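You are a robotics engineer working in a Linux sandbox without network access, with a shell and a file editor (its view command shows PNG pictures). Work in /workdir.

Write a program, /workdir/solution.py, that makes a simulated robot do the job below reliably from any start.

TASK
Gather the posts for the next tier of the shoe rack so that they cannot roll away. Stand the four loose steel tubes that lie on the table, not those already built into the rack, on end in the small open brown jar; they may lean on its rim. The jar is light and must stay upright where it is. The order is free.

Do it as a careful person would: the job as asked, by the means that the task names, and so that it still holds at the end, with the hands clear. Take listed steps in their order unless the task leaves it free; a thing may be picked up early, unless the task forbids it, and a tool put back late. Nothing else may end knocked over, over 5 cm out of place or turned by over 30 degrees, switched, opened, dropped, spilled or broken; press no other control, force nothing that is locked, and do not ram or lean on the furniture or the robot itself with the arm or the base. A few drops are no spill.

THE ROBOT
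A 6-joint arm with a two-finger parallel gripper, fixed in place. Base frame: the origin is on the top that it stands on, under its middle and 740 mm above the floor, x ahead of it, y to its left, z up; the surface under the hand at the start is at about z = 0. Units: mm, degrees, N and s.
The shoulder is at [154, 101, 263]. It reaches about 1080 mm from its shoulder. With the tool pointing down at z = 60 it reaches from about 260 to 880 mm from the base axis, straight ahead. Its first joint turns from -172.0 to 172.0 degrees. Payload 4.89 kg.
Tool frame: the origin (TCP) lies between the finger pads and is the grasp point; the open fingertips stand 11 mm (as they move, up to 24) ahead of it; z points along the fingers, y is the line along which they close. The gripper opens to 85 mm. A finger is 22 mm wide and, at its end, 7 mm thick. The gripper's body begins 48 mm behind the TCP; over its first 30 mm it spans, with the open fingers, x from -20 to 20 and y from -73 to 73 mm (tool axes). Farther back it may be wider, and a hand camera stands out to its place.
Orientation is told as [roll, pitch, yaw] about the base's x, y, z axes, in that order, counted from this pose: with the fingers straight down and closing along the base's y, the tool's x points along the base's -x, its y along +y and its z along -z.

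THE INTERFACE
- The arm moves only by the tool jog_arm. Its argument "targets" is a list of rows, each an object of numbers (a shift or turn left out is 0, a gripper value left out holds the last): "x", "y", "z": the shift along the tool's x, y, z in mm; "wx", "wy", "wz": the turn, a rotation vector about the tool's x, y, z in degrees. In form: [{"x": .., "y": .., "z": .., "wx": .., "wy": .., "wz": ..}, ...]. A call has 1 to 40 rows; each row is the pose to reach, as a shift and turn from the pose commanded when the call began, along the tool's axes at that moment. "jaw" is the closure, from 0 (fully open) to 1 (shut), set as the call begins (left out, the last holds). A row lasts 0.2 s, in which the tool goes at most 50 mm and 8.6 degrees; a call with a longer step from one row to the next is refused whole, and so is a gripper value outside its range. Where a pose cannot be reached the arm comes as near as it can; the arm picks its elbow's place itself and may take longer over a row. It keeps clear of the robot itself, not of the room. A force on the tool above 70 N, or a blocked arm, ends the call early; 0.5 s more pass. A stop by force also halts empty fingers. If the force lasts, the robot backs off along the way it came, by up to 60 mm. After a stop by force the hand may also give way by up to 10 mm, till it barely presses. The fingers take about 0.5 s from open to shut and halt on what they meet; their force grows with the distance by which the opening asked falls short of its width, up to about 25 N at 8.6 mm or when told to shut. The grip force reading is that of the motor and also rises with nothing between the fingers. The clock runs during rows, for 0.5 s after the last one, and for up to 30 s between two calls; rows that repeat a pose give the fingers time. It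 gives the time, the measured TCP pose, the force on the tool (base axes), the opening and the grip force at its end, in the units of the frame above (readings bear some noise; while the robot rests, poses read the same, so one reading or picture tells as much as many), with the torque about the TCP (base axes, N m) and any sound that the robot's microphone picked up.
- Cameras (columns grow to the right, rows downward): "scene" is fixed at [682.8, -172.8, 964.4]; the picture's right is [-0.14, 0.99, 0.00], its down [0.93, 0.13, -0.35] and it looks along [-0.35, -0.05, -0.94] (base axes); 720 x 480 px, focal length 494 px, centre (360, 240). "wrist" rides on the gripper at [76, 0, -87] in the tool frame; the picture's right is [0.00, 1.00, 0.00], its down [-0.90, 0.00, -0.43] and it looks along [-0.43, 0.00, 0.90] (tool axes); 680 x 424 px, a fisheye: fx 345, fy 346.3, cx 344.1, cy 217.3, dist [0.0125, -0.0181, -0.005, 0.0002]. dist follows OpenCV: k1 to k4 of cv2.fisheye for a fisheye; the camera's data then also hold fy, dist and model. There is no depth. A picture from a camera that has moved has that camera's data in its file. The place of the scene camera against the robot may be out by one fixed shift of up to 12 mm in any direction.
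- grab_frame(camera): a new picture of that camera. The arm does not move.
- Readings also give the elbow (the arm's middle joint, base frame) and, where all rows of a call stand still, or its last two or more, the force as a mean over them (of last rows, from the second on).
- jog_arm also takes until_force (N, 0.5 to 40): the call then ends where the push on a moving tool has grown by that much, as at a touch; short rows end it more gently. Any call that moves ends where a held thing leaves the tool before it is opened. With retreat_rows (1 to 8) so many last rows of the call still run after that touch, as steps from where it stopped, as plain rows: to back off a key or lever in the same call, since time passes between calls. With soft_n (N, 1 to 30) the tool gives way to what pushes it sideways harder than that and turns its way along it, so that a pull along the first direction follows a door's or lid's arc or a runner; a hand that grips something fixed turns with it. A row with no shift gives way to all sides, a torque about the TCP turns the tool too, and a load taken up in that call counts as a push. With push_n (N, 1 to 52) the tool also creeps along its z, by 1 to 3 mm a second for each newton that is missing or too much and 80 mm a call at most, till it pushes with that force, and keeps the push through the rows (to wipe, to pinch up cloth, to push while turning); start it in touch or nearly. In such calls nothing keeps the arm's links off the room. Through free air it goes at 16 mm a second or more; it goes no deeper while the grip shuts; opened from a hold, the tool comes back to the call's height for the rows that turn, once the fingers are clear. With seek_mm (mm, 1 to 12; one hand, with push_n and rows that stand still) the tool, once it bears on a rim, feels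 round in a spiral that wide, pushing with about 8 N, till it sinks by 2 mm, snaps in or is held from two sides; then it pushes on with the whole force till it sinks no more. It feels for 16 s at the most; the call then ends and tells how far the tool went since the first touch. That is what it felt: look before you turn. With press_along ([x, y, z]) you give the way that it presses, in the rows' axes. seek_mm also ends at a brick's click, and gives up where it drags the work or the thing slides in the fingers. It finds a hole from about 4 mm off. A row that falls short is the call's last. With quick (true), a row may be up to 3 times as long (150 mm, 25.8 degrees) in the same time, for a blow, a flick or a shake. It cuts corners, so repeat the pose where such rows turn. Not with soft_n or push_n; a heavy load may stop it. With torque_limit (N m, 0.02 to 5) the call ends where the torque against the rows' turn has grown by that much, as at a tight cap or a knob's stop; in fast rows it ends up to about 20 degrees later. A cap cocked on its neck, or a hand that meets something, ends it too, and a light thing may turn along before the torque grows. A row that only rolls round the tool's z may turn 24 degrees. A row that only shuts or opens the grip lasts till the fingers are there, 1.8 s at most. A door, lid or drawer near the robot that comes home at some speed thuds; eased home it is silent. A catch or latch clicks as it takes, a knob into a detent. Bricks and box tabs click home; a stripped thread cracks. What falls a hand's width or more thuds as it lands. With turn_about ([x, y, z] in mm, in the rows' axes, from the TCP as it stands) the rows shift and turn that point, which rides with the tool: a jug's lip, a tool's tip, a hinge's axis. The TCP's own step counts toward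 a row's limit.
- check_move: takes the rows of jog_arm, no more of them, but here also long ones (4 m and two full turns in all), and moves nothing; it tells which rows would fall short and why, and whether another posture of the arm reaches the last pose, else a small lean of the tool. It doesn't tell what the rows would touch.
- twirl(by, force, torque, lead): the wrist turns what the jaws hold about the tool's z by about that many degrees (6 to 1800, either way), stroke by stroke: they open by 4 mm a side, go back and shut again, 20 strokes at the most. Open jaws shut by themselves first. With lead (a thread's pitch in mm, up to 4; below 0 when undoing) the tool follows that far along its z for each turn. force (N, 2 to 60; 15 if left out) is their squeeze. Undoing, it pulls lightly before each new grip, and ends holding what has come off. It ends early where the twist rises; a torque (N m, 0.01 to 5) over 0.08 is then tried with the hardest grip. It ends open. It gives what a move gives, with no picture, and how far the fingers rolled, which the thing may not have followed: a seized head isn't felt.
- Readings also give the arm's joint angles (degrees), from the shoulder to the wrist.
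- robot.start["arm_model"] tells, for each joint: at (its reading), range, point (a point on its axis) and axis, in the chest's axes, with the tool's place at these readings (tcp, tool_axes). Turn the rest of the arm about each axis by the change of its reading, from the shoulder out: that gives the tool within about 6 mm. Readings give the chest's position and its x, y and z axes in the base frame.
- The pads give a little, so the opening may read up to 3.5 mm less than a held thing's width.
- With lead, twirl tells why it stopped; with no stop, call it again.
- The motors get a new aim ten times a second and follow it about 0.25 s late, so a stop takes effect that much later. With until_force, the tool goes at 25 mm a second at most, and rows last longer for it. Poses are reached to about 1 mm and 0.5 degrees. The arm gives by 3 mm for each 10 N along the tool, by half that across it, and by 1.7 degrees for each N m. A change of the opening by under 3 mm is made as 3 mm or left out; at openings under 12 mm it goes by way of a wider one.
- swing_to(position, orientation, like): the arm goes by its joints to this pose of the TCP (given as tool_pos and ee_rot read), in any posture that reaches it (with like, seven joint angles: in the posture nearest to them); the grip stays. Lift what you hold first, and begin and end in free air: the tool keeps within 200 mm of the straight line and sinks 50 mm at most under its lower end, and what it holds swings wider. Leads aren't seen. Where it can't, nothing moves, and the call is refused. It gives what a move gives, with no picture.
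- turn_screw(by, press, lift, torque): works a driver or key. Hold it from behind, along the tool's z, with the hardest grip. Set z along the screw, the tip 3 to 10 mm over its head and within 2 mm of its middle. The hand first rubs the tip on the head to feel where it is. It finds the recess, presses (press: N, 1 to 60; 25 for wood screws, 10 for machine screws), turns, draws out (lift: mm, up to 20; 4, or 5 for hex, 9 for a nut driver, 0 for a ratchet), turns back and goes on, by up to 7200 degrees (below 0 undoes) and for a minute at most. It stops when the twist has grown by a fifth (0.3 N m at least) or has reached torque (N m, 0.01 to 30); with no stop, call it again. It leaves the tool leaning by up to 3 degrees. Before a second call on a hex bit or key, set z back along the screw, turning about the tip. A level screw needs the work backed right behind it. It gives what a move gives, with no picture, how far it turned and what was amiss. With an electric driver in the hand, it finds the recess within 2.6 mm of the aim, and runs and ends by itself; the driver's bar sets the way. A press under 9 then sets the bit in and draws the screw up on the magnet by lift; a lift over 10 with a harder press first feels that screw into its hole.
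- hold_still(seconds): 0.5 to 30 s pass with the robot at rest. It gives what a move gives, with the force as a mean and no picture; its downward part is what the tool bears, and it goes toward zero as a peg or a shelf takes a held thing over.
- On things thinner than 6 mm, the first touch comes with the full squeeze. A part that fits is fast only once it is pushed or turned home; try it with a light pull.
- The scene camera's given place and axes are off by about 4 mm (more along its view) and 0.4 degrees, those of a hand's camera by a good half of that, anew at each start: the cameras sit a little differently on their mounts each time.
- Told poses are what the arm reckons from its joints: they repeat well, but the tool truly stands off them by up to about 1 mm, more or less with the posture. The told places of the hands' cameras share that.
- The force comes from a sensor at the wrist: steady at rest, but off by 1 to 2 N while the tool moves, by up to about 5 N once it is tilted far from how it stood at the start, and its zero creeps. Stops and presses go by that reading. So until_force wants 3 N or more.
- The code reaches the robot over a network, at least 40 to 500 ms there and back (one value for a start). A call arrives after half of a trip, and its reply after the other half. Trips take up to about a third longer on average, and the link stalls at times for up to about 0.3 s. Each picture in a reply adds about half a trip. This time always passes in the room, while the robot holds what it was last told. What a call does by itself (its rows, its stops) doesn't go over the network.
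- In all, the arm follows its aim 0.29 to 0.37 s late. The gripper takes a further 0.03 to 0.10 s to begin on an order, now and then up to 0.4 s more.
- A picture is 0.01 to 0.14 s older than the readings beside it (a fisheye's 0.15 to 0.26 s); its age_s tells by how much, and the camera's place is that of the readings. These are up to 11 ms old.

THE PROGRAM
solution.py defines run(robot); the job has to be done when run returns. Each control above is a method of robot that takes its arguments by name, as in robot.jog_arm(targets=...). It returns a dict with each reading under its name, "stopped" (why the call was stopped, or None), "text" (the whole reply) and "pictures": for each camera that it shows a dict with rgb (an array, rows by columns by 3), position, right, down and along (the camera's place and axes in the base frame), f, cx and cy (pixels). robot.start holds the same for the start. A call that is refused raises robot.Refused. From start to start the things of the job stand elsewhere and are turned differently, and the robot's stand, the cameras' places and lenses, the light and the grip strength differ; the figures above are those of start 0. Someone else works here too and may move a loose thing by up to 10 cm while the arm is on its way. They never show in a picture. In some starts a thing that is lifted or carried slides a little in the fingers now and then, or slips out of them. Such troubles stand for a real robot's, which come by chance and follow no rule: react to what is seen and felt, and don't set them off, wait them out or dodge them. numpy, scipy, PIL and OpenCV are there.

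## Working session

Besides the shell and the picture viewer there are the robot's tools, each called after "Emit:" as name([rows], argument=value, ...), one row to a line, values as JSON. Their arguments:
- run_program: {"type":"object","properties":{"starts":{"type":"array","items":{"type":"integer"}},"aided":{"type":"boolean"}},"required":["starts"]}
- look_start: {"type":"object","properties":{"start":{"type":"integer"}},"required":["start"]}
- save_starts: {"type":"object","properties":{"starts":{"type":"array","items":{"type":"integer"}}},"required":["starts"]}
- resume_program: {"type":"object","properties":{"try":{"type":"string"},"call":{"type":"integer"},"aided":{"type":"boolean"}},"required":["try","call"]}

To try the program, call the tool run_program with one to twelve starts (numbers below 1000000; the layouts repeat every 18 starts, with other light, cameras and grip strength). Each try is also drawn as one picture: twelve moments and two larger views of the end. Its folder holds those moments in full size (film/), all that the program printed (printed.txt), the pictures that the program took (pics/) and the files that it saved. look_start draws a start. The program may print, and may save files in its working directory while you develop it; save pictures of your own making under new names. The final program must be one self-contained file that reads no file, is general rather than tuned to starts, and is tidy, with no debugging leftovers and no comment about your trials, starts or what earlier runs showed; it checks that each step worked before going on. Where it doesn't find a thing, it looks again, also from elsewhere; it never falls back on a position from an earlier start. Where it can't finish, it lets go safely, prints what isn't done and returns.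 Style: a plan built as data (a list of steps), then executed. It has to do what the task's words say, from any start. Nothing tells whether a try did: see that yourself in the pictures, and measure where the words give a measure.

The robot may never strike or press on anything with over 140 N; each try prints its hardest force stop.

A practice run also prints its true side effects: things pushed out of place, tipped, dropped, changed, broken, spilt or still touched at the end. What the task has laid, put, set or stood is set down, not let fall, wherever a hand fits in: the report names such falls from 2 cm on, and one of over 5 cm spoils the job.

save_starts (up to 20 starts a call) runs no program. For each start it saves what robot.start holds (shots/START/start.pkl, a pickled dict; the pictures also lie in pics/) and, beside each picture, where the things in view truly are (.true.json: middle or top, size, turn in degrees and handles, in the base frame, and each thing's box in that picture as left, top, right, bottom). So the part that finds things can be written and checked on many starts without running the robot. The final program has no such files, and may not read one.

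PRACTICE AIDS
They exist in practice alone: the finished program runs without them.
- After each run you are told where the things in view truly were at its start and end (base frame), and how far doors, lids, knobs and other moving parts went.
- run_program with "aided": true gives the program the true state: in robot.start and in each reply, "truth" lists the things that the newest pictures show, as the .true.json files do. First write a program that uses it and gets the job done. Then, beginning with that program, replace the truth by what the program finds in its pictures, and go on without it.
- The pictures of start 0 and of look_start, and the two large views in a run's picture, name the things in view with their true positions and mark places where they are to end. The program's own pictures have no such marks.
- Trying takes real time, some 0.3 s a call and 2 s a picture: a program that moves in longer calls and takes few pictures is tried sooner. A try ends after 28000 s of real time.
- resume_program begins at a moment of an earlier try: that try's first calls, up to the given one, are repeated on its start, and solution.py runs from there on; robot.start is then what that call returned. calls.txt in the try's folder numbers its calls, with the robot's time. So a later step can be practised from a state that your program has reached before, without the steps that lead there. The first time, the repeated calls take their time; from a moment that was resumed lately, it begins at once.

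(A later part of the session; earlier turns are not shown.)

View /workdir/pics/a.png

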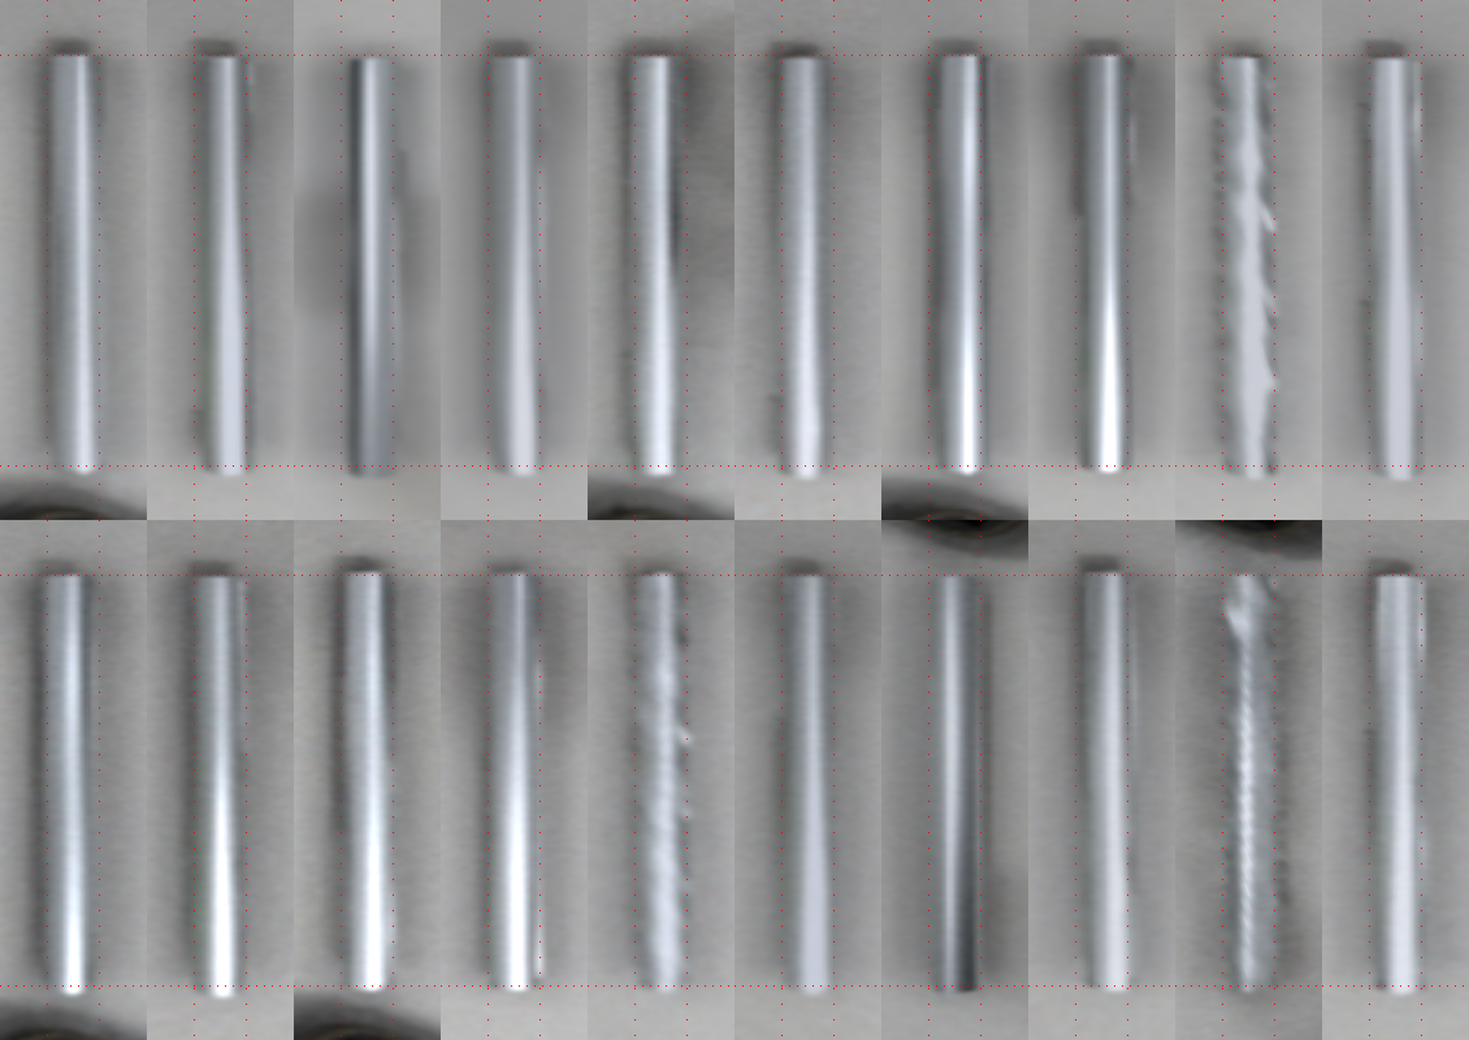

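```bash
cd /workdir/dev; ls -la; cat p1.py
```

```text
total 212
drwxr-xr-x 2 agent agent  4096 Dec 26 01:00 .
drwxr-xr-x 7 agent agent  4096 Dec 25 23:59 ..
-rw-r--r-- 1 agent agent  3976 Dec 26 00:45 aid1.py
-rw-r--r-- 1 agent agent  3881 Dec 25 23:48 base.py
-rw-r--r-- 1 agent agent  1118 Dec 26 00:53 camtruth.pkl
-rw-r--r-- 1 agent agent  2117 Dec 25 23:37 e1.py
-rw-r--r-- 1 agent agent   548 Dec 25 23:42 e2.py
-rw-r--r-- 1 agent agent  3058 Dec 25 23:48 e3.py
-rw-r--r-- 1 agent agent  2220 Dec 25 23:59 e4.py
-rw-r--r-- 1 agent agent 43700 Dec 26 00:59 lib.py
-rw-r--r-- 1 agent agent   563 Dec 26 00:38 mont.py
-rw-r--r-- 1 agent agent  1320 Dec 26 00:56 off.py
-rw-r--r-- 1 agent agent 14625 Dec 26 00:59 p1.py
-rw-r--r-- 1 agent agent 15723 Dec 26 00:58 p2.py
-rw-r--r-- 1 agent agent  4484 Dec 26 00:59 p2b.py
-rw-r--r-- 1 agent agent  8868 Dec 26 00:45 p3.py
-rw-r--r-- 1 agent agent  1130 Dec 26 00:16 t1.py
-rw-r--r-- 1 agent agent   531 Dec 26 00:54 t10.py
-rw-r--r-- 1 agent agent  1275 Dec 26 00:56 t11.py
-rw-r--r-- 1 agent agent  1780 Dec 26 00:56 t12.py
-rw-r--r-- 1 agent agent  1474 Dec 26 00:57 t13.py
-rw-r--r-- 1 agent agent  1575 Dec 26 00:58 t14.py
-rw-r--r-- 1 agent agent   713 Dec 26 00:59 t15.py
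-rw-r--r-- 1 agent agent   733 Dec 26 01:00 t16.py
-rw-r--r-- 1 agent agent   965 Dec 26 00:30 t2.py
-rw-r--r-- 1 agent agent  1379 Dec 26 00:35 t3.py
-rw-r--r-- 1 agent agent   554 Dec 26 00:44 t4.py
-rw-r--r-- 1 agent agent  1159 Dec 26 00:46 t5.py
-rw-r--r-- 1 agent agent   673 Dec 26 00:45 t6.py
-rw-r--r-- 1 agent agent   663 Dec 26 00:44 t7.py
-rw-r--r-- 1 agent agent   369 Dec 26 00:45 t8.py
-rw-r--r-- 1 agent agent  1837 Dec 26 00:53 t9.py
-rw-r--r-- 1 agent agent  1337 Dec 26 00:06 t_col.py
-rw-r--r-- 1 agent agent   831 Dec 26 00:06 t_prof.py
"""Stand the four loose steel tubes on end in the small brown jar.

A tube is pinched near one end by a leaning hand, turned upright, measured in the fingers against
the jar, lowered along the freest line to the jar's floor and leant against the rim beside the others.
Lengths are in mm and angles in degrees; a pose is a pair (TCP position, tool axes as columns).
"""
from collections import namedtuple
from functools import cached_property

import cv2
import numpy as np
from scipy import ndimage
from scipy.spatial.transform import Rotation

X, Y, Z = np.eye(3)
FINGERS_DOWN = np.diag([-1.0, 1.0, -1.0])

TUBES, TUBE_LENGTH, TUBE_RADIUS = 4, 158.0, 5.0
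JAR_PROFILE = [(28.0, 0.0), (29.3, 4.0), (29.4, 47.0), (21.6, 79.5)]  # radius, height
JAR_RADIUS = 30.0
JAR_FLOOR, JAR_NECK, JAR_RIM = 4.0, 62.0, 80.0  # heights
FLOOR_RADIUS, NECK_RADIUS = 25.0, 19.0  # inside

FULL_OPENING, PICK_OPENING, RELEASE_OPENING = 85.0, 28.0, 16.0
PAD_HALF_WIDTH, OPEN_TIP, SHUT_TIP = 11.0, 11.0, 24.0
PAD_OUTLINE = [  # edges of an open pad that the wrist camera sees against the room: start, end, outward
    [(11.0, 44.0, 8.4), (11.0, 48.0, 8.4), (0.0, 0.0, 0.8)],
    [(11.0, 49.1, 7.0), (11.0, 49.1, 2.0), (0.0, 0.6, 0.0)],
    [(7.0, 42.5, 11.0), (-7.0, 42.5, 11.0), (0.0, -0.6, 0.0)],
    [(-10.6, 42.5, 7.0), (-10.6, 42.5, -13.0), (0.0, -0.6, 0.0)]]
TALLEST = 280.0  # whatever hides the table is reckoned with up to this height

GRIPS = [(45.0, 40.0), (35.0, 42.0), (45.0, 27.0), (45.0, 52.0), (25.0, 48.0)]  # lean, stub; the best first
TABLE_GAP, HOVER = 0.6, 110.0  # of the fingers over the table: as they pinch, and for the last look
GAUGE_HEIGHT, CLEAR_HEIGHT = 96.0, 178.0  # of a held tube's foot: clear of the jar, clear of standing tubes
REST_SLANT = 11.5  # by which a resting tube leans between the jar's floor and its rim
REST_GAP, FINGER_GAP, RETREAT = 1.5, 2.5, 50.0

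Lying = namedtuple("Lying", "centre direction score")
Standing = namedtuple("Standing", "foot top")  # from the middle of the jar's base


class Setback(Exception):
    """A step did not have the effect that it should have."""


# ---------------------------------------------------------------- geometry

def norm(v):
    return np.linalg.norm(v, axis=-1)


def unit(v):
    return v / (norm(v)[..., None] + 1e-12)


def dot(a, b):
    return np.sum(a * b, axis=-1)


def level(v):
    return v * np.array([1.0, 1.0, 0.0])


def heading(degrees):
    angle = np.radians(degrees)
    return np.stack([np.cos(angle), np.sin(angle), np.zeros_like(angle)], axis=-1)


def turn(axis, degrees):
    """Rotation matrices about one axis."""
    angle = np.radians(np.asarray(degrees, float))[..., None, None]
    cross = np.cross(np.eye(3), axis)
    return np.eye(3) + np.sin(angle) * cross + (1 - np.cos(angle)) * (cross @ cross)


def apply(axes, vector):
    return (axes @ np.asarray(vector)[..., None])[..., 0]


def disc(radius, step):
    """Level points on a grid within a circle about the origin."""
    ticks = np.arange(-(radius // step), radius // step + 1) * step
    points = np.stack(np.meshgrid(ticks, ticks, [0.0]), axis=-1).reshape(-1, 3)
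    return points[norm(points) <= radius]


def segment_distance(points, start, end):
    along = end - start
    share = np.clip(dot(points - start, along) / dot(along, along), 0, 1)
    return norm(points - start - share[..., None] * along)


# ---------------------------------------------------------------- seeing

class Picture:
    """A picture with its camera, its tones measured against those of the pale table."""

    def __init__(self, data, shift=np.zeros(3)):
        self.data = data
        self.axes = np.array([data["right"], data["down"], data["along"]], float)
        self.position = data["position"] + shift @ self.axes
        colour = cv2.GaussianBlur(np.asarray(data["rgb"], np.float32), (0, 0), 0.6)
        grey = colour.mean(axis=2)
        self.colour = colour / np.median(colour[grey >= np.percentile(grey, 55)], axis=0)
        self.light = self.colour.mean(axis=2)
        r, g, b = cv2.split(cv2.GaussianBlur(self.colour, (0, 0), 0.8))
        self.red = (r - g - 0.8 * np.abs(g - b)) / ((r + g + b) / 3 + 0.15)

    @cached_property
    def unlike_jar(self):
        return self.light - 2 * np.clip(self.red, 0, 0.2)

    def project(self, points):
        data = self.data
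        x, y, z = np.moveaxis((points - self.position) @ self.axes.T, -1, 0)
        if data.get("model") == "fisheye":
            off_axis = np.hypot(x, y) + 1e-9
            angle = np.minimum(np.arctan2(off_axis, z), 1.3)
            scale = angle * np.polyval([*data["dist"][::-1], 1.0], angle * angle) / off_axis
        else:
            scale = 1 / np.maximum(z, 1e-3)
        return np.stack([data["cx"] + data["f"] * x * scale,
                         data["cy"] + data.get("fy", data["f"]) * y * scale], axis=-1)

    def sample(self, image, points, outside=0.0):
        """The image's values where these points in the room show."""
        return pixels(image, self.project(points), outside)

    def table_grid(self, height, step, reach):
        """A square of points at this height about the place that the camera looks at."""
        along = self.axes[2]
        middle = level(self.position + along * self.position[2] / max(-along[2], 0.8)) + height * Z
        ticks = np.arange(-reach, reach + 1, step)
        return middle + ticks[None, :, None] * X + ticks[:, None, None] * Y

    @cached_property
    def bare(self):
        """1 where the picture shows the bare table, as wide, even, grey areas; thin lines in them are passed over."""
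        colour = cv2.GaussianBlur(self.colour, (0, 0), 2.0)
        light = colour.mean(axis=2)
        slope = ndimage.gaussian_gradient_magnitude(np.log(self.light + 0.05), 1.5)
        even = (light > 0.45) & (np.ptp(colour, axis=2) < 0.1 * light) & (slope < 0.006 + 2.5 * np.median(slope[light > 0.8]))
        labels, _ = ndimage.label(cv2.erode(even.astype(np.uint8), round_brush(7)))
        wide = np.bincount(labels.ravel()) > 0.06 * labels.size
        table = cv2.dilate((wide[labels] & (labels > 0)).astype(np.uint8), round_brush(29))
        return cv2.erode(table, round_brush(27)).astype(np.float32)


def round_brush(size):
    return cv2.getStructuringElement(cv2.MORPH_ELLIPSE, (size, size))


def pixels(image, places, outside=0.0):
    """Interpolated values of an image at (column, row) places of any shape."""
    flat = places.reshape(-1, 2).astype(np.float32)
    padded = np.pad(flat, ((0, -len(flat) % 1024), (0, 0))).reshape(-1, 1024, 2)
    values = cv2.remap(image, padded, None, cv2.INTER_LINEAR, borderValue=outside)
    return values.ravel()[:len(flat)].reshape(places.shape[:-1])


def camera_error(pictures, pose):
    """How far the wrist camera truly sits from its told place (its own axes), judged by the open fingertips.

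    The last picture is taken at the pose; the others lend the pads a pale background."""
    light = np.log(np.max([picture.light for picture in pictures], axis=0) + 0.1)
    edges = np.array([PAD_OUTLINE, np.multiply(PAD_OUTLINE, [1, -1, 1])]).reshape(-1, 3, 3)
    position, axes = pose
    points = position + np.linspace(edges[:, 0], edges[:, 1], 8).reshape(-1, 3) @ axes.T
    outward = np.tile(edges[:, 2], (8, 1)) @ axes.T
    error, picture = np.zeros(3), pictures[-1]
    for step in (0.7, 0.12):
        ticks = np.arange(-12, 13) * step
        errors = error + np.stack(np.meshgrid(ticks, ticks, 1.7 * ticks), axis=-1).reshape(-1, 1, 3)
        beside, pad = (picture.sample(light, points + sign * outward - errors @ picture.axes) for sign in (1, -1))
        contrast = (beside - pad).mean(axis=1)
        error = errors[np.argmax(contrast), 0]
    CON[0]=contrast.max()
    return error if contrast.max() > 0.3 else np.zeros(3)
CON=[0]

def jar_outline(picture, base):
    """Points on the jar that form its outline in this picture, and the outline's normals there."""
    points = np.concatenate([base + radius * heading(np.arange(0, 360, 6.0)) + height * Z
                             for radius, height in JAR_PROFILE])
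    places = picture.project(points)
    ring = cv2.convexHull(places.astype(np.float32), returnPoints=False)[:, 0]
    ring = np.append(ring, ring[0])
    run = np.append(0, np.cumsum(norm(np.diff(places[ring], axis=0))))
    even = np.linspace(0, run[-1], 72, endpoint=False)
    outline = np.stack([np.interp(even, run, points[ring, i]) for i in range(3)], axis=-1)
    places = picture.project(outline)
    normals = unit(np.roll(places, -1, axis=0) - np.roll(places, 1, axis=0))[:, ::-1] * [1, -1]
    return outline, normals * np.sign(dot(normals, places - places.mean(axis=0)).sum())


def fit_jar(pictures, base, radius):
    """The middle of the upright jar's base near a guess, and the share of its outline that shows."""
    for reach, step, depth in ((radius, 2.0, 2.0), (3.0, 0.3, 1.2)):
        shifts = disc(reach, step)
        contrasts = []
        for picture in pictures:
            outline, normals = jar_outline(picture, base)
            places = picture.project(outline + shifts[:, None])
            contrasts.append(pixels(picture.unlike_jar, places + depth * normals, np.nan)
                             - pixels(picture.unlike_jar, places - depth * normals, np.nan))
        contrasts = np.concatenate(contrasts, axis=1)
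        best = np.argmax(np.nansum(np.minimum(contrasts, 0.6), axis=1))
        base = base + shifts[best]
    return base, np.sum(contrasts[best] > 0.1) / max(np.isfinite(contrasts[best]).sum(), 36)


def find_jar(picture):
    """The middle of the jar's base, or None if the picture shows no upright brown jar."""
    grid = picture.table_grid(45.0, 3.0, 750)
    brown = (picture.red > 0.06) & (picture.red < 0.3) & (picture.light < 0.55)
    share = ndimage.uniform_filter(picture.sample(brown.astype(np.float32), grid), 19)
    peaks = np.argwhere((share > 0.25) & (share == ndimage.maximum_filter(share, 25)))
    found = []
    for row, column in sorted(peaks, key=lambda peak: -share[tuple(peak)])[:6]:
        base, shown = fit_jar([picture], level(grid[row, column]), 24.0)
        outline, _ = jar_outline(picture, base)
        body = picture.sample(picture.red, 0.85 * outline + 0.15 * outline.mean(axis=0))
        if shown > 0.62 and 0.045 < np.median(body) < 0.25:
            found.append((shown, base))
    return max(found, key=lambda entry: entry[0])[1] if found else None


def glint(image, step):
    """0 to 1: how far each pixel lies on a level bright line between two darker ones, a tube's width apart."""
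    smooth = cv2.GaussianBlur(image, (0, 0), sigmaX=3.5 / step, sigmaY=1.0 / step)
    near, far = round(4 / step), round(6 / step)
    flanks = [np.minimum(np.roll(smooth, side * near, axis=0), np.roll(smooth, side * far, axis=0))
              for side in (1, -1)]
    return np.nan_to_num(smooth - np.maximum(*flanks))


TUBE_STREAKS = [0, 3.5, 5, 6.5, 8, 12, 13], [0.5, 0.5, 1.5, 0, -0.5, -0.5, 0]  # from its axis: mm, weight


def fit_lying(picture, centre, direction):
    """The lying tube near a guess, or None if the picture shows none of the right length there.

    Its score is the share of its surroundings that look like the table."""
    step = 0.5
    along, across = np.arange(-125, 125.1, step), np.arange(-26, 26.1, step)
    inside = np.abs(along) < TUBE_LENGTH / 2 - 12
    centre = level(centre) + TUBE_RADIUS * Z
    for width in (12.0, 4.0, 2.0):
        side = np.cross(Z, direction)
        patch = picture.sample(picture.light, centre + along[:, None] * direction + across[:, None, None] * side, np.nan)
        smooth = cv2.GaussianBlur(np.log(patch + 0.1), (0, 0), sigmaX=1.0 / step, sigmaY=0.5 / step)
        rough = np.nan_to_num(np.abs(np.gradient(smooth, step, axis=0)))
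        ridge = ndimage.correlate1d(np.sqrt(rough), np.interp(np.abs(across), *TUBE_STREAKS), axis=0)
        offsets, slopes = np.meshgrid(np.arange(-width, width + 0.1, step), np.linspace(-1, 1, 17) * width / 130)
        rows = (offsets.reshape(-1, 1) + slopes.reshape(-1, 1) * along[inside] - across[0]) / step
        best = np.argmax(ridge[np.rint(rows).astype(int), np.flatnonzero(inside)].mean(axis=1))
        centre = centre + offsets.ravel()[best] * side
        direction = unit(direction + slopes.ravel()[best] * side)
    streaks = rough[np.abs(across) < TUBE_RADIUS].mean(axis=0)
    strength = np.median(streaks[inside])
    runs, _ = ndimage.label(ndimage.binary_closing(streaks > 0.5 * strength, np.ones(round(6 / step))))
    run = along[runs == runs[len(along) // 2]]
    DBG[:]=[strength,np.ptp(run),patch]
    if strength < 0.02 or runs[len(along) // 2] == 0 or not -6 < np.ptp(run) - TUBE_LENGTH < 14:
        return None
    beside = patch[np.abs(np.abs(across) - 14) < 5][:, inside]
    return Lying(centre + run.mean() * direction, direction, np.mean((beside > 0.4) & (beside < 1.4)))


def find_lying(picture):
    """The tubes that lie at table height in this picture."""
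    step = 2.0
    grid = picture.table_grid(1.6 * TUBE_RADIUS, step, int(np.clip(0.7 * picture.position[2] + 100, 300, 600)))
    flat = picture.sample(picture.light, grid, np.nan)
    size, middle = flat.shape[::-1], (flat.shape[0] - 1) / 2
    length, beyond = round(TUBE_LENGTH / step), round(16 / step)
    kernel = np.r_[np.full(beyond, -0.3 / beyond), np.full(length, 1 / length), np.full(beyond, -0.3 / beyond)]
    guesses = []
    for angle in range(0, 180, 3):
        spin = cv2.getRotationMatrix2D((middle, middle), angle, 1.0)
        turned = cv2.warpAffine(flat, spin, size, borderValue=np.nan)
        score = cv2.filter2D(np.clip(glint(turned, step) / 0.08, 0, 1), -1, kernel[None])
        for row, column in np.argwhere((score > 0.55) & (score == cv2.dilate(score, np.ones((7, 41))))):
            offset = turn(Z, angle) @ [column - middle, row - middle, 0] * step
            guesses.append((score[row, column], grid.mean(axis=(0, 1)) + offset, heading(float(angle))))
    tried, tubes = [], []
    for score, centre, direction in sorted(guesses, key=lambda guess: -guess[0]):
        guess = Lying(centre, direction, score)
        if len(tried) < 30 and not any(same_tube(guess, other) for other in tried + tubes):
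            tried.append(guess)
            tube = fit_lying(picture, centre, direction)
            if tube and not any(same_tube(tube, other) for other in tubes):
                tubes.append(tube)
    return tubes


def same_tube(a, b, across=8.0):
    gap = level(a.centre - b.centre)
    return abs(a.direction @ b.direction) > 0.98 and norm(gap) < 25 and norm(np.cross(gap, a.direction)) < across
```

```bash
cd /workdir/dev; cat p2.py
```

```text
# ---------------------------------------------------------------- the arm's shape

ARM_AXIS = np.array([60.0, 0.0, 263.0])
UPPER_ARM, FOREARM, WRIST_SIDE, WRIST_AHEAD, HAND = 425.0, 392.0, 134.0, 100.0, 242.0
JOINT_LOW, JOINT_HIGH = np.array([[-165, -90, 10, -60, 25, -172], [165, 105, 158, 265, 155, 172]])
CAMERA_PLACE, CAMERA_TILT = np.array([76.0, 0.0, -86.0]), 25.5


def joints_for(position, axes):
    """The joint angles for poses, with the elbow up; NaN where they are out of reach."""
    wrist = position - HAND * axes[..., 2] - ARM_AXIS
    with np.errstate(invalid="ignore"):
        pan = np.degrees(np.arctan2(wrist[..., 1], wrist[..., 0]) - np.arcsin(WRIST_SIDE / norm(level(wrist))))
        axes = turn(Z, -pan) @ axes
        side = np.degrees(np.arccos(axes[..., 1, 2]))
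        pitch = np.degrees(np.arctan2(-axes[..., 0, 2], -axes[..., 2, 2]))
        rolled = FINGERS_DOWN @ turn(X, side - 90) @ turn(Y, -pitch) @ axes
        roll = np.degrees(np.arctan2(rolled[..., 1, 0], rolled[..., 0, 0]))
        span = apply(turn(Z, -pan), wrist) - WRIST_AHEAD * turn(Y, pitch)[..., 0]
        ahead, up = span[..., 0], span[..., 2]
        bend = np.arccos((ahead ** 2 + up ** 2 - UPPER_ARM ** 2 - FOREARM ** 2) / (2 * UPPER_ARM * FOREARM))
    lift = np.degrees(np.arctan2(ahead, up) - np.arctan2(FOREARM * np.sin(bend), UPPER_ARM + FOREARM * np.cos(bend)))
    bend = np.degrees(bend)
    return np.stack([pan, lift, bend, lift + bend - pitch, side, roll], axis=-1)


def links(joints):
    """The elbow, the forearm's end, the wrist, the way across the arm's plane and the tool axes."""
    pan, lift, bend, nod, side, roll = np.moveaxis(joints, -1, 0)
    plane = turn(Z, pan)
    elbow = ARM_AXIS + UPPER_ARM * (plane @ turn(Y, lift))[..., 2]
    end = elbow + FOREARM * (plane @ turn(Y, lift + bend))[..., 2]
    pitched = plane @ turn(Y, lift + bend - nod)
    wrist = end + WRIST_SIDE * plane[..., 1] + WRIST_AHEAD * pitched[..., 0]
    return elbow, end, wrist, plane[..., 1], pitched @ turn(X, 90 - side) @ FINGERS_DOWN @ turn(Z, roll)


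def hand_balls(opening, grip=None):
    """Balls (x, y, z, radius) that fill the hand and the tube in its grip, in tool axes."""
    half, tip = opening / 2, np.interp(opening, [10, 30, 60, FULL_OPENING], [SHUT_TIP, 23.3, 19, OPEN_TIP])
    side = [(x, half + 3.7, tip - back, 3.7) for x in (-7.5, 0, 7.5) for back in (3.5, 10, 17, 24)]
    side += [(x, y, z, 16) for x in (-7, 7) for y, z in np.linspace((half + 13, tip - 51), (56, -68), 3)]
    side += [(0, half + 5, tip - 36, 12), (0, 36, -82, 25), (-40, 12, -97, 18), (-40, 12, -112, 18)]
    balls = side + [(x, -y, z, radius) for x, y, z, radius in side]
    balls += [(0, 0, -70, 24), (83, 0, -101, 22), (55, 0, -105, 20)] + [(0, 0, z, 39) for z in (-120, -155, -190)]
    if grip:
        balls += [(*grip.at(along), 7) for along in np.linspace(grip.reach - TUBE_LENGTH + 5, grip.reach - 5, 12)]
    return np.array(balls, float)


class Grip(namedtuple("Grip", "pinch lean swerve reach")):
    """A tube in the fingers: where it is pinched (tool axes), its angles from the tool's x towards z
    and towards y, and its length from the pinch to its foot."""

    @classmethod
    def planned(cls, lean, stub):
        """The grip that fingers get whose lower corner is just off the table."""
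        corner = np.array([-PAD_HALF_WIDTH, 0.0, SHUT_TIP])
        return cls(corner - (TUBE_RADIUS - TABLE_GAP) * turn(Y, -lean)[:, 2], lean, 0.0, TUBE_LENGTH - stub)

    @property
    def axes(self):
        """Footward, sideways and away from the hand, as columns in tool axes."""
        return turn(Y, -self.lean) @ turn(Z, self.swerve)

    @property
    def foot(self):
        return self.at(self.reach)

    def at(self, along):
        return self.pinch + np.asarray(along)[..., None] * self.axes[..., 0]

    def pose(self, foot, footward, facing):
        """The pose that puts the tube's foot there, the hand coming at the tube along `facing`."""
        footward, facing = np.broadcast_arrays(footward, facing)
        across = unit(np.cross(facing, footward))
        axes = np.stack([footward, across, np.cross(footward, across)], axis=-1) @ self.axes.T
        return foot - apply(axes, self.foot), axes


def viewing_pose(eye, target, upward):
    """The pose that puts the wrist camera at `eye` and aims it at the target, `upward` being the picture's top."""
    along, upward = np.broadcast_arrays(unit(target - eye), upward)
    right = unit(np.cross(along, upward))
    axes = np.stack([np.cross(right, along), right, along], axis=-1) @ turn(Y, CAMERA_TILT)
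    return eye - apply(axes, CAMERA_PLACE), axes


def straight(start, goal, step):
    """Poses along a straight line, without its start."""
    spin = Rotation.from_matrix(start[1].T @ goal[1]).as_rotvec()
    count = int(max(norm(goal[0] - start[0]) / step, np.degrees(norm(spin)) / min(step / 3, 7))) + 1
    shares = np.linspace(0, 1, count + 1)[1:, None]
    return start[0] + shares * (goal[0] - start[0]), start[1] @ Rotation.from_rotvec(shares * spin).as_matrix()


def swing(start, goal, step):
    """Poses along an even turn of all joints, without its start; None if an end is out of reach."""
    first, last = joints_for(*start), joints_for(*goal)
    if np.isnan(first + last).any():
        return None
    *_, wrist, _, axes = links(np.linspace(first, last, 200))
    positions = wrist + HAND * axes[..., 2]
    turns = np.degrees(Rotation.from_matrix(axes[:-1].transpose(0, 2, 1) @ axes[1:]).magnitude())
    rows = np.cumsum(np.maximum(norm(np.diff(positions, axis=0)) / step, turns / (step / 6)))
    shares = np.interp(np.linspace(0, rows[-1], int(rows[-1]) + 2)[1:], np.append(0, rows), np.linspace(0, 1, 200))
    *_, wrist, _, axes = links(first + shares[:, None] * (last - first))
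    return wrist + HAND * axes[..., 2], axes


def chain(*paths):
    return tuple(np.concatenate(parts) for parts in zip(*paths))


def shifted(pose, shift):
    return pose[0] + shift, pose[1]


# ---------------------------------------------------------------- planning

BARRED = 200.0  # the cost from which a pose is not to be taken


class Room:
    """What the arm has to keep off: the table, itself, the jar with its tubes and whatever hides the table."""

    CORNER, CELL = np.array([-500.0, -1000.0, 10.0]), np.array([10.0, 10.0, 20.0])
    SHAPE = (165, 201, 19)

    def __init__(self):
        self.jar, self.standing, self.distance = None, [], None

    def carve(self, pictures, lying=()):
        """Space counts as free where a picture shows the bare table behind it."""
        cells = self.CORNER + self.CELL * np.moveaxis(np.indices(self.SHAPE), 0, -1)
        filled = cells[..., 2] < TALLEST
        if self.jar is not None:
            filled &= norm(level(cells - self.jar)) > 48
        for tube in lying:
            ends = (tube.centre + side * (TUBE_LENGTH / 2 - 15) * tube.direction for side in (1, -1))
            filled[..., 0] &= segment_distance(cells[..., 0, :], *ends) > 25
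        for picture in pictures:
            filled[filled] = picture.sample(picture.bare, cells[filled]) < 0.9
        self.distance = ndimage.distance_transform_edt(~np.logical_and.accumulate(filled, axis=2), self.CELL)

    def jar_gap(self, centres, radii):
        """The least gap between these balls and the jar or a tube in it."""
        if self.jar is None:
            return np.full(centres.shape[:-2], np.inf)
        centres = centres - self.jar
        gaps = np.hypot(np.maximum(norm(level(centres)) - JAR_RADIUS, 0), np.maximum(centres[..., 2] - JAR_RIM, 0))
        for tube in self.standing:
            gaps = np.minimum(gaps, segment_distance(centres, *tube) - TUBE_RADIUS)
        return (gaps - radii).min(axis=-1)

    def cost(self, pose, balls, margin=12.0):
        """How ill these poses suit. Space that may be filled weighs the more the lower it lies."""
        position, axes = pose
        joints = joints_for(position, axes)
        reachable = np.all((joints > JOINT_LOW) & (joints < JOINT_HIGH), axis=-1)
        elbow, end, wrist, across, _ = (part[..., None, :] for part in links(np.nan_to_num(joints)))
        hand, radii = position[..., None, :] + balls[:, :3] @ np.swapaxes(axes, -1, -2), balls[:, 3]
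        limbs = [(level(ARM_AXIS), ARM_AXIS, 90), (elbow, end, 52),
                 (ARM_AXIS + WRIST_SIDE * across, elbow + WRIST_SIDE * across, 68)]
        own = np.min([segment_distance(hand, start, stop) - width - radii for start, stop, width in limbs], axis=0)
        arm = np.concatenate([wrist, end + WRIST_SIDE * across, end, (2 * end + elbow) / 3, elbow], axis=-2)
        centres, radii = np.concatenate([hand, arm], axis=-2), np.append(radii, [62] * 5)
        cells = np.moveaxis((centres - self.CORNER) / self.CELL, -1, 0)
        overlap = np.maximum(radii + 15 - ndimage.map_coordinates(self.distance, cells, order=1, mode="nearest"), 0)
        bottoms = centres[..., 2] - radii
        overlap = np.minimum(overlap ** 2 / 10, 2 * overlap) * np.minimum(radii / 15, 1) ** 2
        unsure = np.sum(overlap * np.exp(-np.maximum(bottoms, 0) / 55), axis=-1)
        barred = ~reachable | (own.min(axis=-1) < 5) | (bottoms.min(axis=-1) < -4)
        near_jar = 20 * np.maximum(margin - self.jar_gap(centres, radii), 0)
        return BARRED * (5 * barred + 0.5 * np.tanh(2 * unsure / BARRED)) + near_jar

    def route(self, start, goal, balls, step):
        """Up, across and down again, no higher than needed."""
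        options = []
        for height in range(100, 521, 35):
            first, last = (shifted(pose, max(height - pose[0][2], 0) * Z) for pose in (start, goal))
            across = swing(first, last, step)
            if across:
                path = chain(straight(start, first, step), across, straight(last, goal, step))
                worst = self.cost(path, balls, margin=-10).max()
                options.append((self.cost(across, balls, margin=30).max() + height / 2000 + worst * (worst > BARRED), path))
        if not options:
            raise Setback("the arm finds no way there")
        return min(options, key=lambda option: option[0])[1]


Pick = namedtuple("Pick", "cost grip pose hover")


def plan_pick(room, tube):
    """The best way to pinch a lying tube: which end, how far from it, and the hand's lean."""
    options = []
    for rank, (lean, stub) in enumerate(GRIPS):
        grip = Grip.planned(lean, stub)
        for footward in (tube.direction, -tube.direction):
            pinch = level(tube.centre) + TUBE_RADIUS * Z + (stub - TUBE_LENGTH / 2) * footward
            for skew in (0, 5, -5, 10, -10):
                along = turn(Z, skew) @ footward
                pose = grip.pose(pinch + grip.reach * along, along, -Z)
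                hover = shifted(pose, HOVER * Z - 30 * along)
                descent = straight(shifted(pose, HOVER * Z), pose, HOVER / 2.5)
                cost = max(room.cost(descent, hand_balls(PICK_OPENING)).max(), room.cost(hover, hand_balls(FULL_OPENING)))
                options.append(Pick(cost + 1.5 * rank + (skew != 0) * BARRED / 2 + abs(skew), grip, pose, hover))
    DBG[:]=options
    return min(options, key=lambda option: option.cost)
DBG=[]

class Line(namedtuple("Line", "foot rim")):
    """Lines into the jar, by where they meet its floor and its mouth (from the middle of its base)."""

    def at(self, height):
        return self.foot + (self.rim - self.foot) * (height - JAR_FLOOR) / (JAR_RIM - JAR_FLOOR)

    def towards(self, other, share):
        return Line(self.foot + share * (other.foot - self.foot), self.rim + share * (other.rim - self.rim))

    def pick(self, index):
        return Line(self.foot[index], self.rim[index])

    def pose(self, jar, grip, facing, height):
        return grip.pose(jar + self.at(height), unit(self.foot - self.rim), facing)

    def gap(self, standing):
        """The room that a tube on each line has to the jar's wall and to the standing tubes."""
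        neck = np.maximum(norm(level(self.rim)), norm(level(self.at(JAR_NECK))))
        gaps = np.minimum(NECK_RADIUS - neck, FLOOR_RADIUS - norm(level(self.foot))) - TUBE_RADIUS
        for foot, top in standing:
            apart = segment_distance(np.zeros(3), self.at(foot[2]) - foot, self.at(top[2]) - top + 1e-6)
            gaps = np.minimum(gaps, apart * unit(top - foot)[2] - 2 * TUBE_RADIUS)
        return gaps


def gauge_pose(room, grip, entry, facing):
    """The pose in front of the jar from which the camera sees the tube's foot against it."""
    position, axes = grip.pose(room.jar + 18 * Z, unit(entry.foot - entry.rim), facing)
    sight = apply(axes, grip.foot - CAMERA_PLACE)
    return position + sight * (GAUGE_HEIGHT - 18) / sight[..., 2:], axes


def waiting_pose(room, grip, entry, facing):
    """The pose further off in which the tube is clear of standing ones even if the jar has been moved."""
    return grip.pose(room.jar - 135 * facing + CLEAR_HEIGHT * Z, unit(entry.foot - entry.rim), facing)


def facing_costs(room, grip, entry, facings):
    """How ill each way of facing the jar suits the arm, from gauging a tube to setting it down."""
    poses = [gauge_pose(room, grip, entry, facings), waiting_pose(room, grip, entry, facings)]
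    poses += [entry.pose(room.jar, grip, facings, height) for height in (CLEAR_HEIGHT, JAR_RIM, JAR_FLOOR)]
    poses.append(shifted(poses[-1], -RETREAT * poses[-1][1][..., 2]))
    costs = [room.cost(pose, hand_balls(RELEASE_OPENING), margin=-10) for pose in poses]
    twist = np.abs(np.nan_to_num(joints_for(*poses[-2]))[:, 4:] - [90, 0])
    return np.max(costs, axis=0) + twist @ [0.02, 0.002]


def plan_insertion(room, grip):
    """(entry, rest, facing): the freest line into the jar, the line beside the other tubes on which
    this one is left, all leaning the same way, and the way that the hand faces meanwhile."""
    facings = heading(np.arange(0, 360, 10.0))
    if room.standing:
        lean = unit(level(sum(top - foot for foot, top in room.standing)))
    else:
        costs = facing_costs(room, grip, Line(JAR_FLOOR * Z, JAR_RIM * Z), facings)
        lean = facings[np.argmin(ndimage.gaussian_filter1d(np.minimum(costs, BARRED), 3.5, mode="wrap"))]
    rims, feet = disc(NECK_RADIUS - TUBE_RADIUS, 1.0), disc(FLOOR_RADIUS - TUBE_RADIUS, 1.5)
    lines = Line(*np.broadcast_arrays(feet + JAR_FLOOR * Z, rims[:, None] + JAR_RIM * Z))
    gaps = lines.gap(room.standing)
    askew = norm(level(lines.rim - lines.foot) - REST_SLANT * lean)
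    best = np.unravel_index(np.argmax(gaps - 0.1 * askew), gaps.shape)
    entry, snug = lines.pick(best), min(REST_GAP, gaps[best])
    passing = np.min([entry.towards(lines, share).gap(room.standing) for share in (0.3, 0.55, 0.8)], axis=0)
    costs = np.where((gaps >= snug) & (passing >= snug - 0.7), 0.6 * askew - lines.rim @ lean, np.inf)
    rows = np.argsort(costs.min(axis=1))[:80]
    chosen = rows[:, None], costs[rows].argmin(axis=1)[:, None]
    rests = lines.pick(chosen)
    stages = [(rests, RELEASE_OPENING), (entry.towards(rests, 0.5), 10), (entry, 10)]
    crowding = 0
    for line, opening in stages:
        (position, axes), balls = line.pose(room.jar, grip, facings, JAR_FLOOR), hand_balls(opening)
        centres = position[..., None, :] + balls[:, :3] @ np.swapaxes(axes, -1, -2)
        crowding = np.maximum(crowding, FINGER_GAP - room.jar_gap(centres, balls[:, 3]))
    costs = costs[chosen] + 3 * crowding + facing_costs(room, grip, entry, facings) - 2 * facings @ lean
    row, column = np.unravel_index(np.argmin(costs), costs.shape)
    if costs[row, column] > BARRED:
        raise Setback("the hand has no room over the jar")
    return entry, rests.pick((row, 0)), facings[column]
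```

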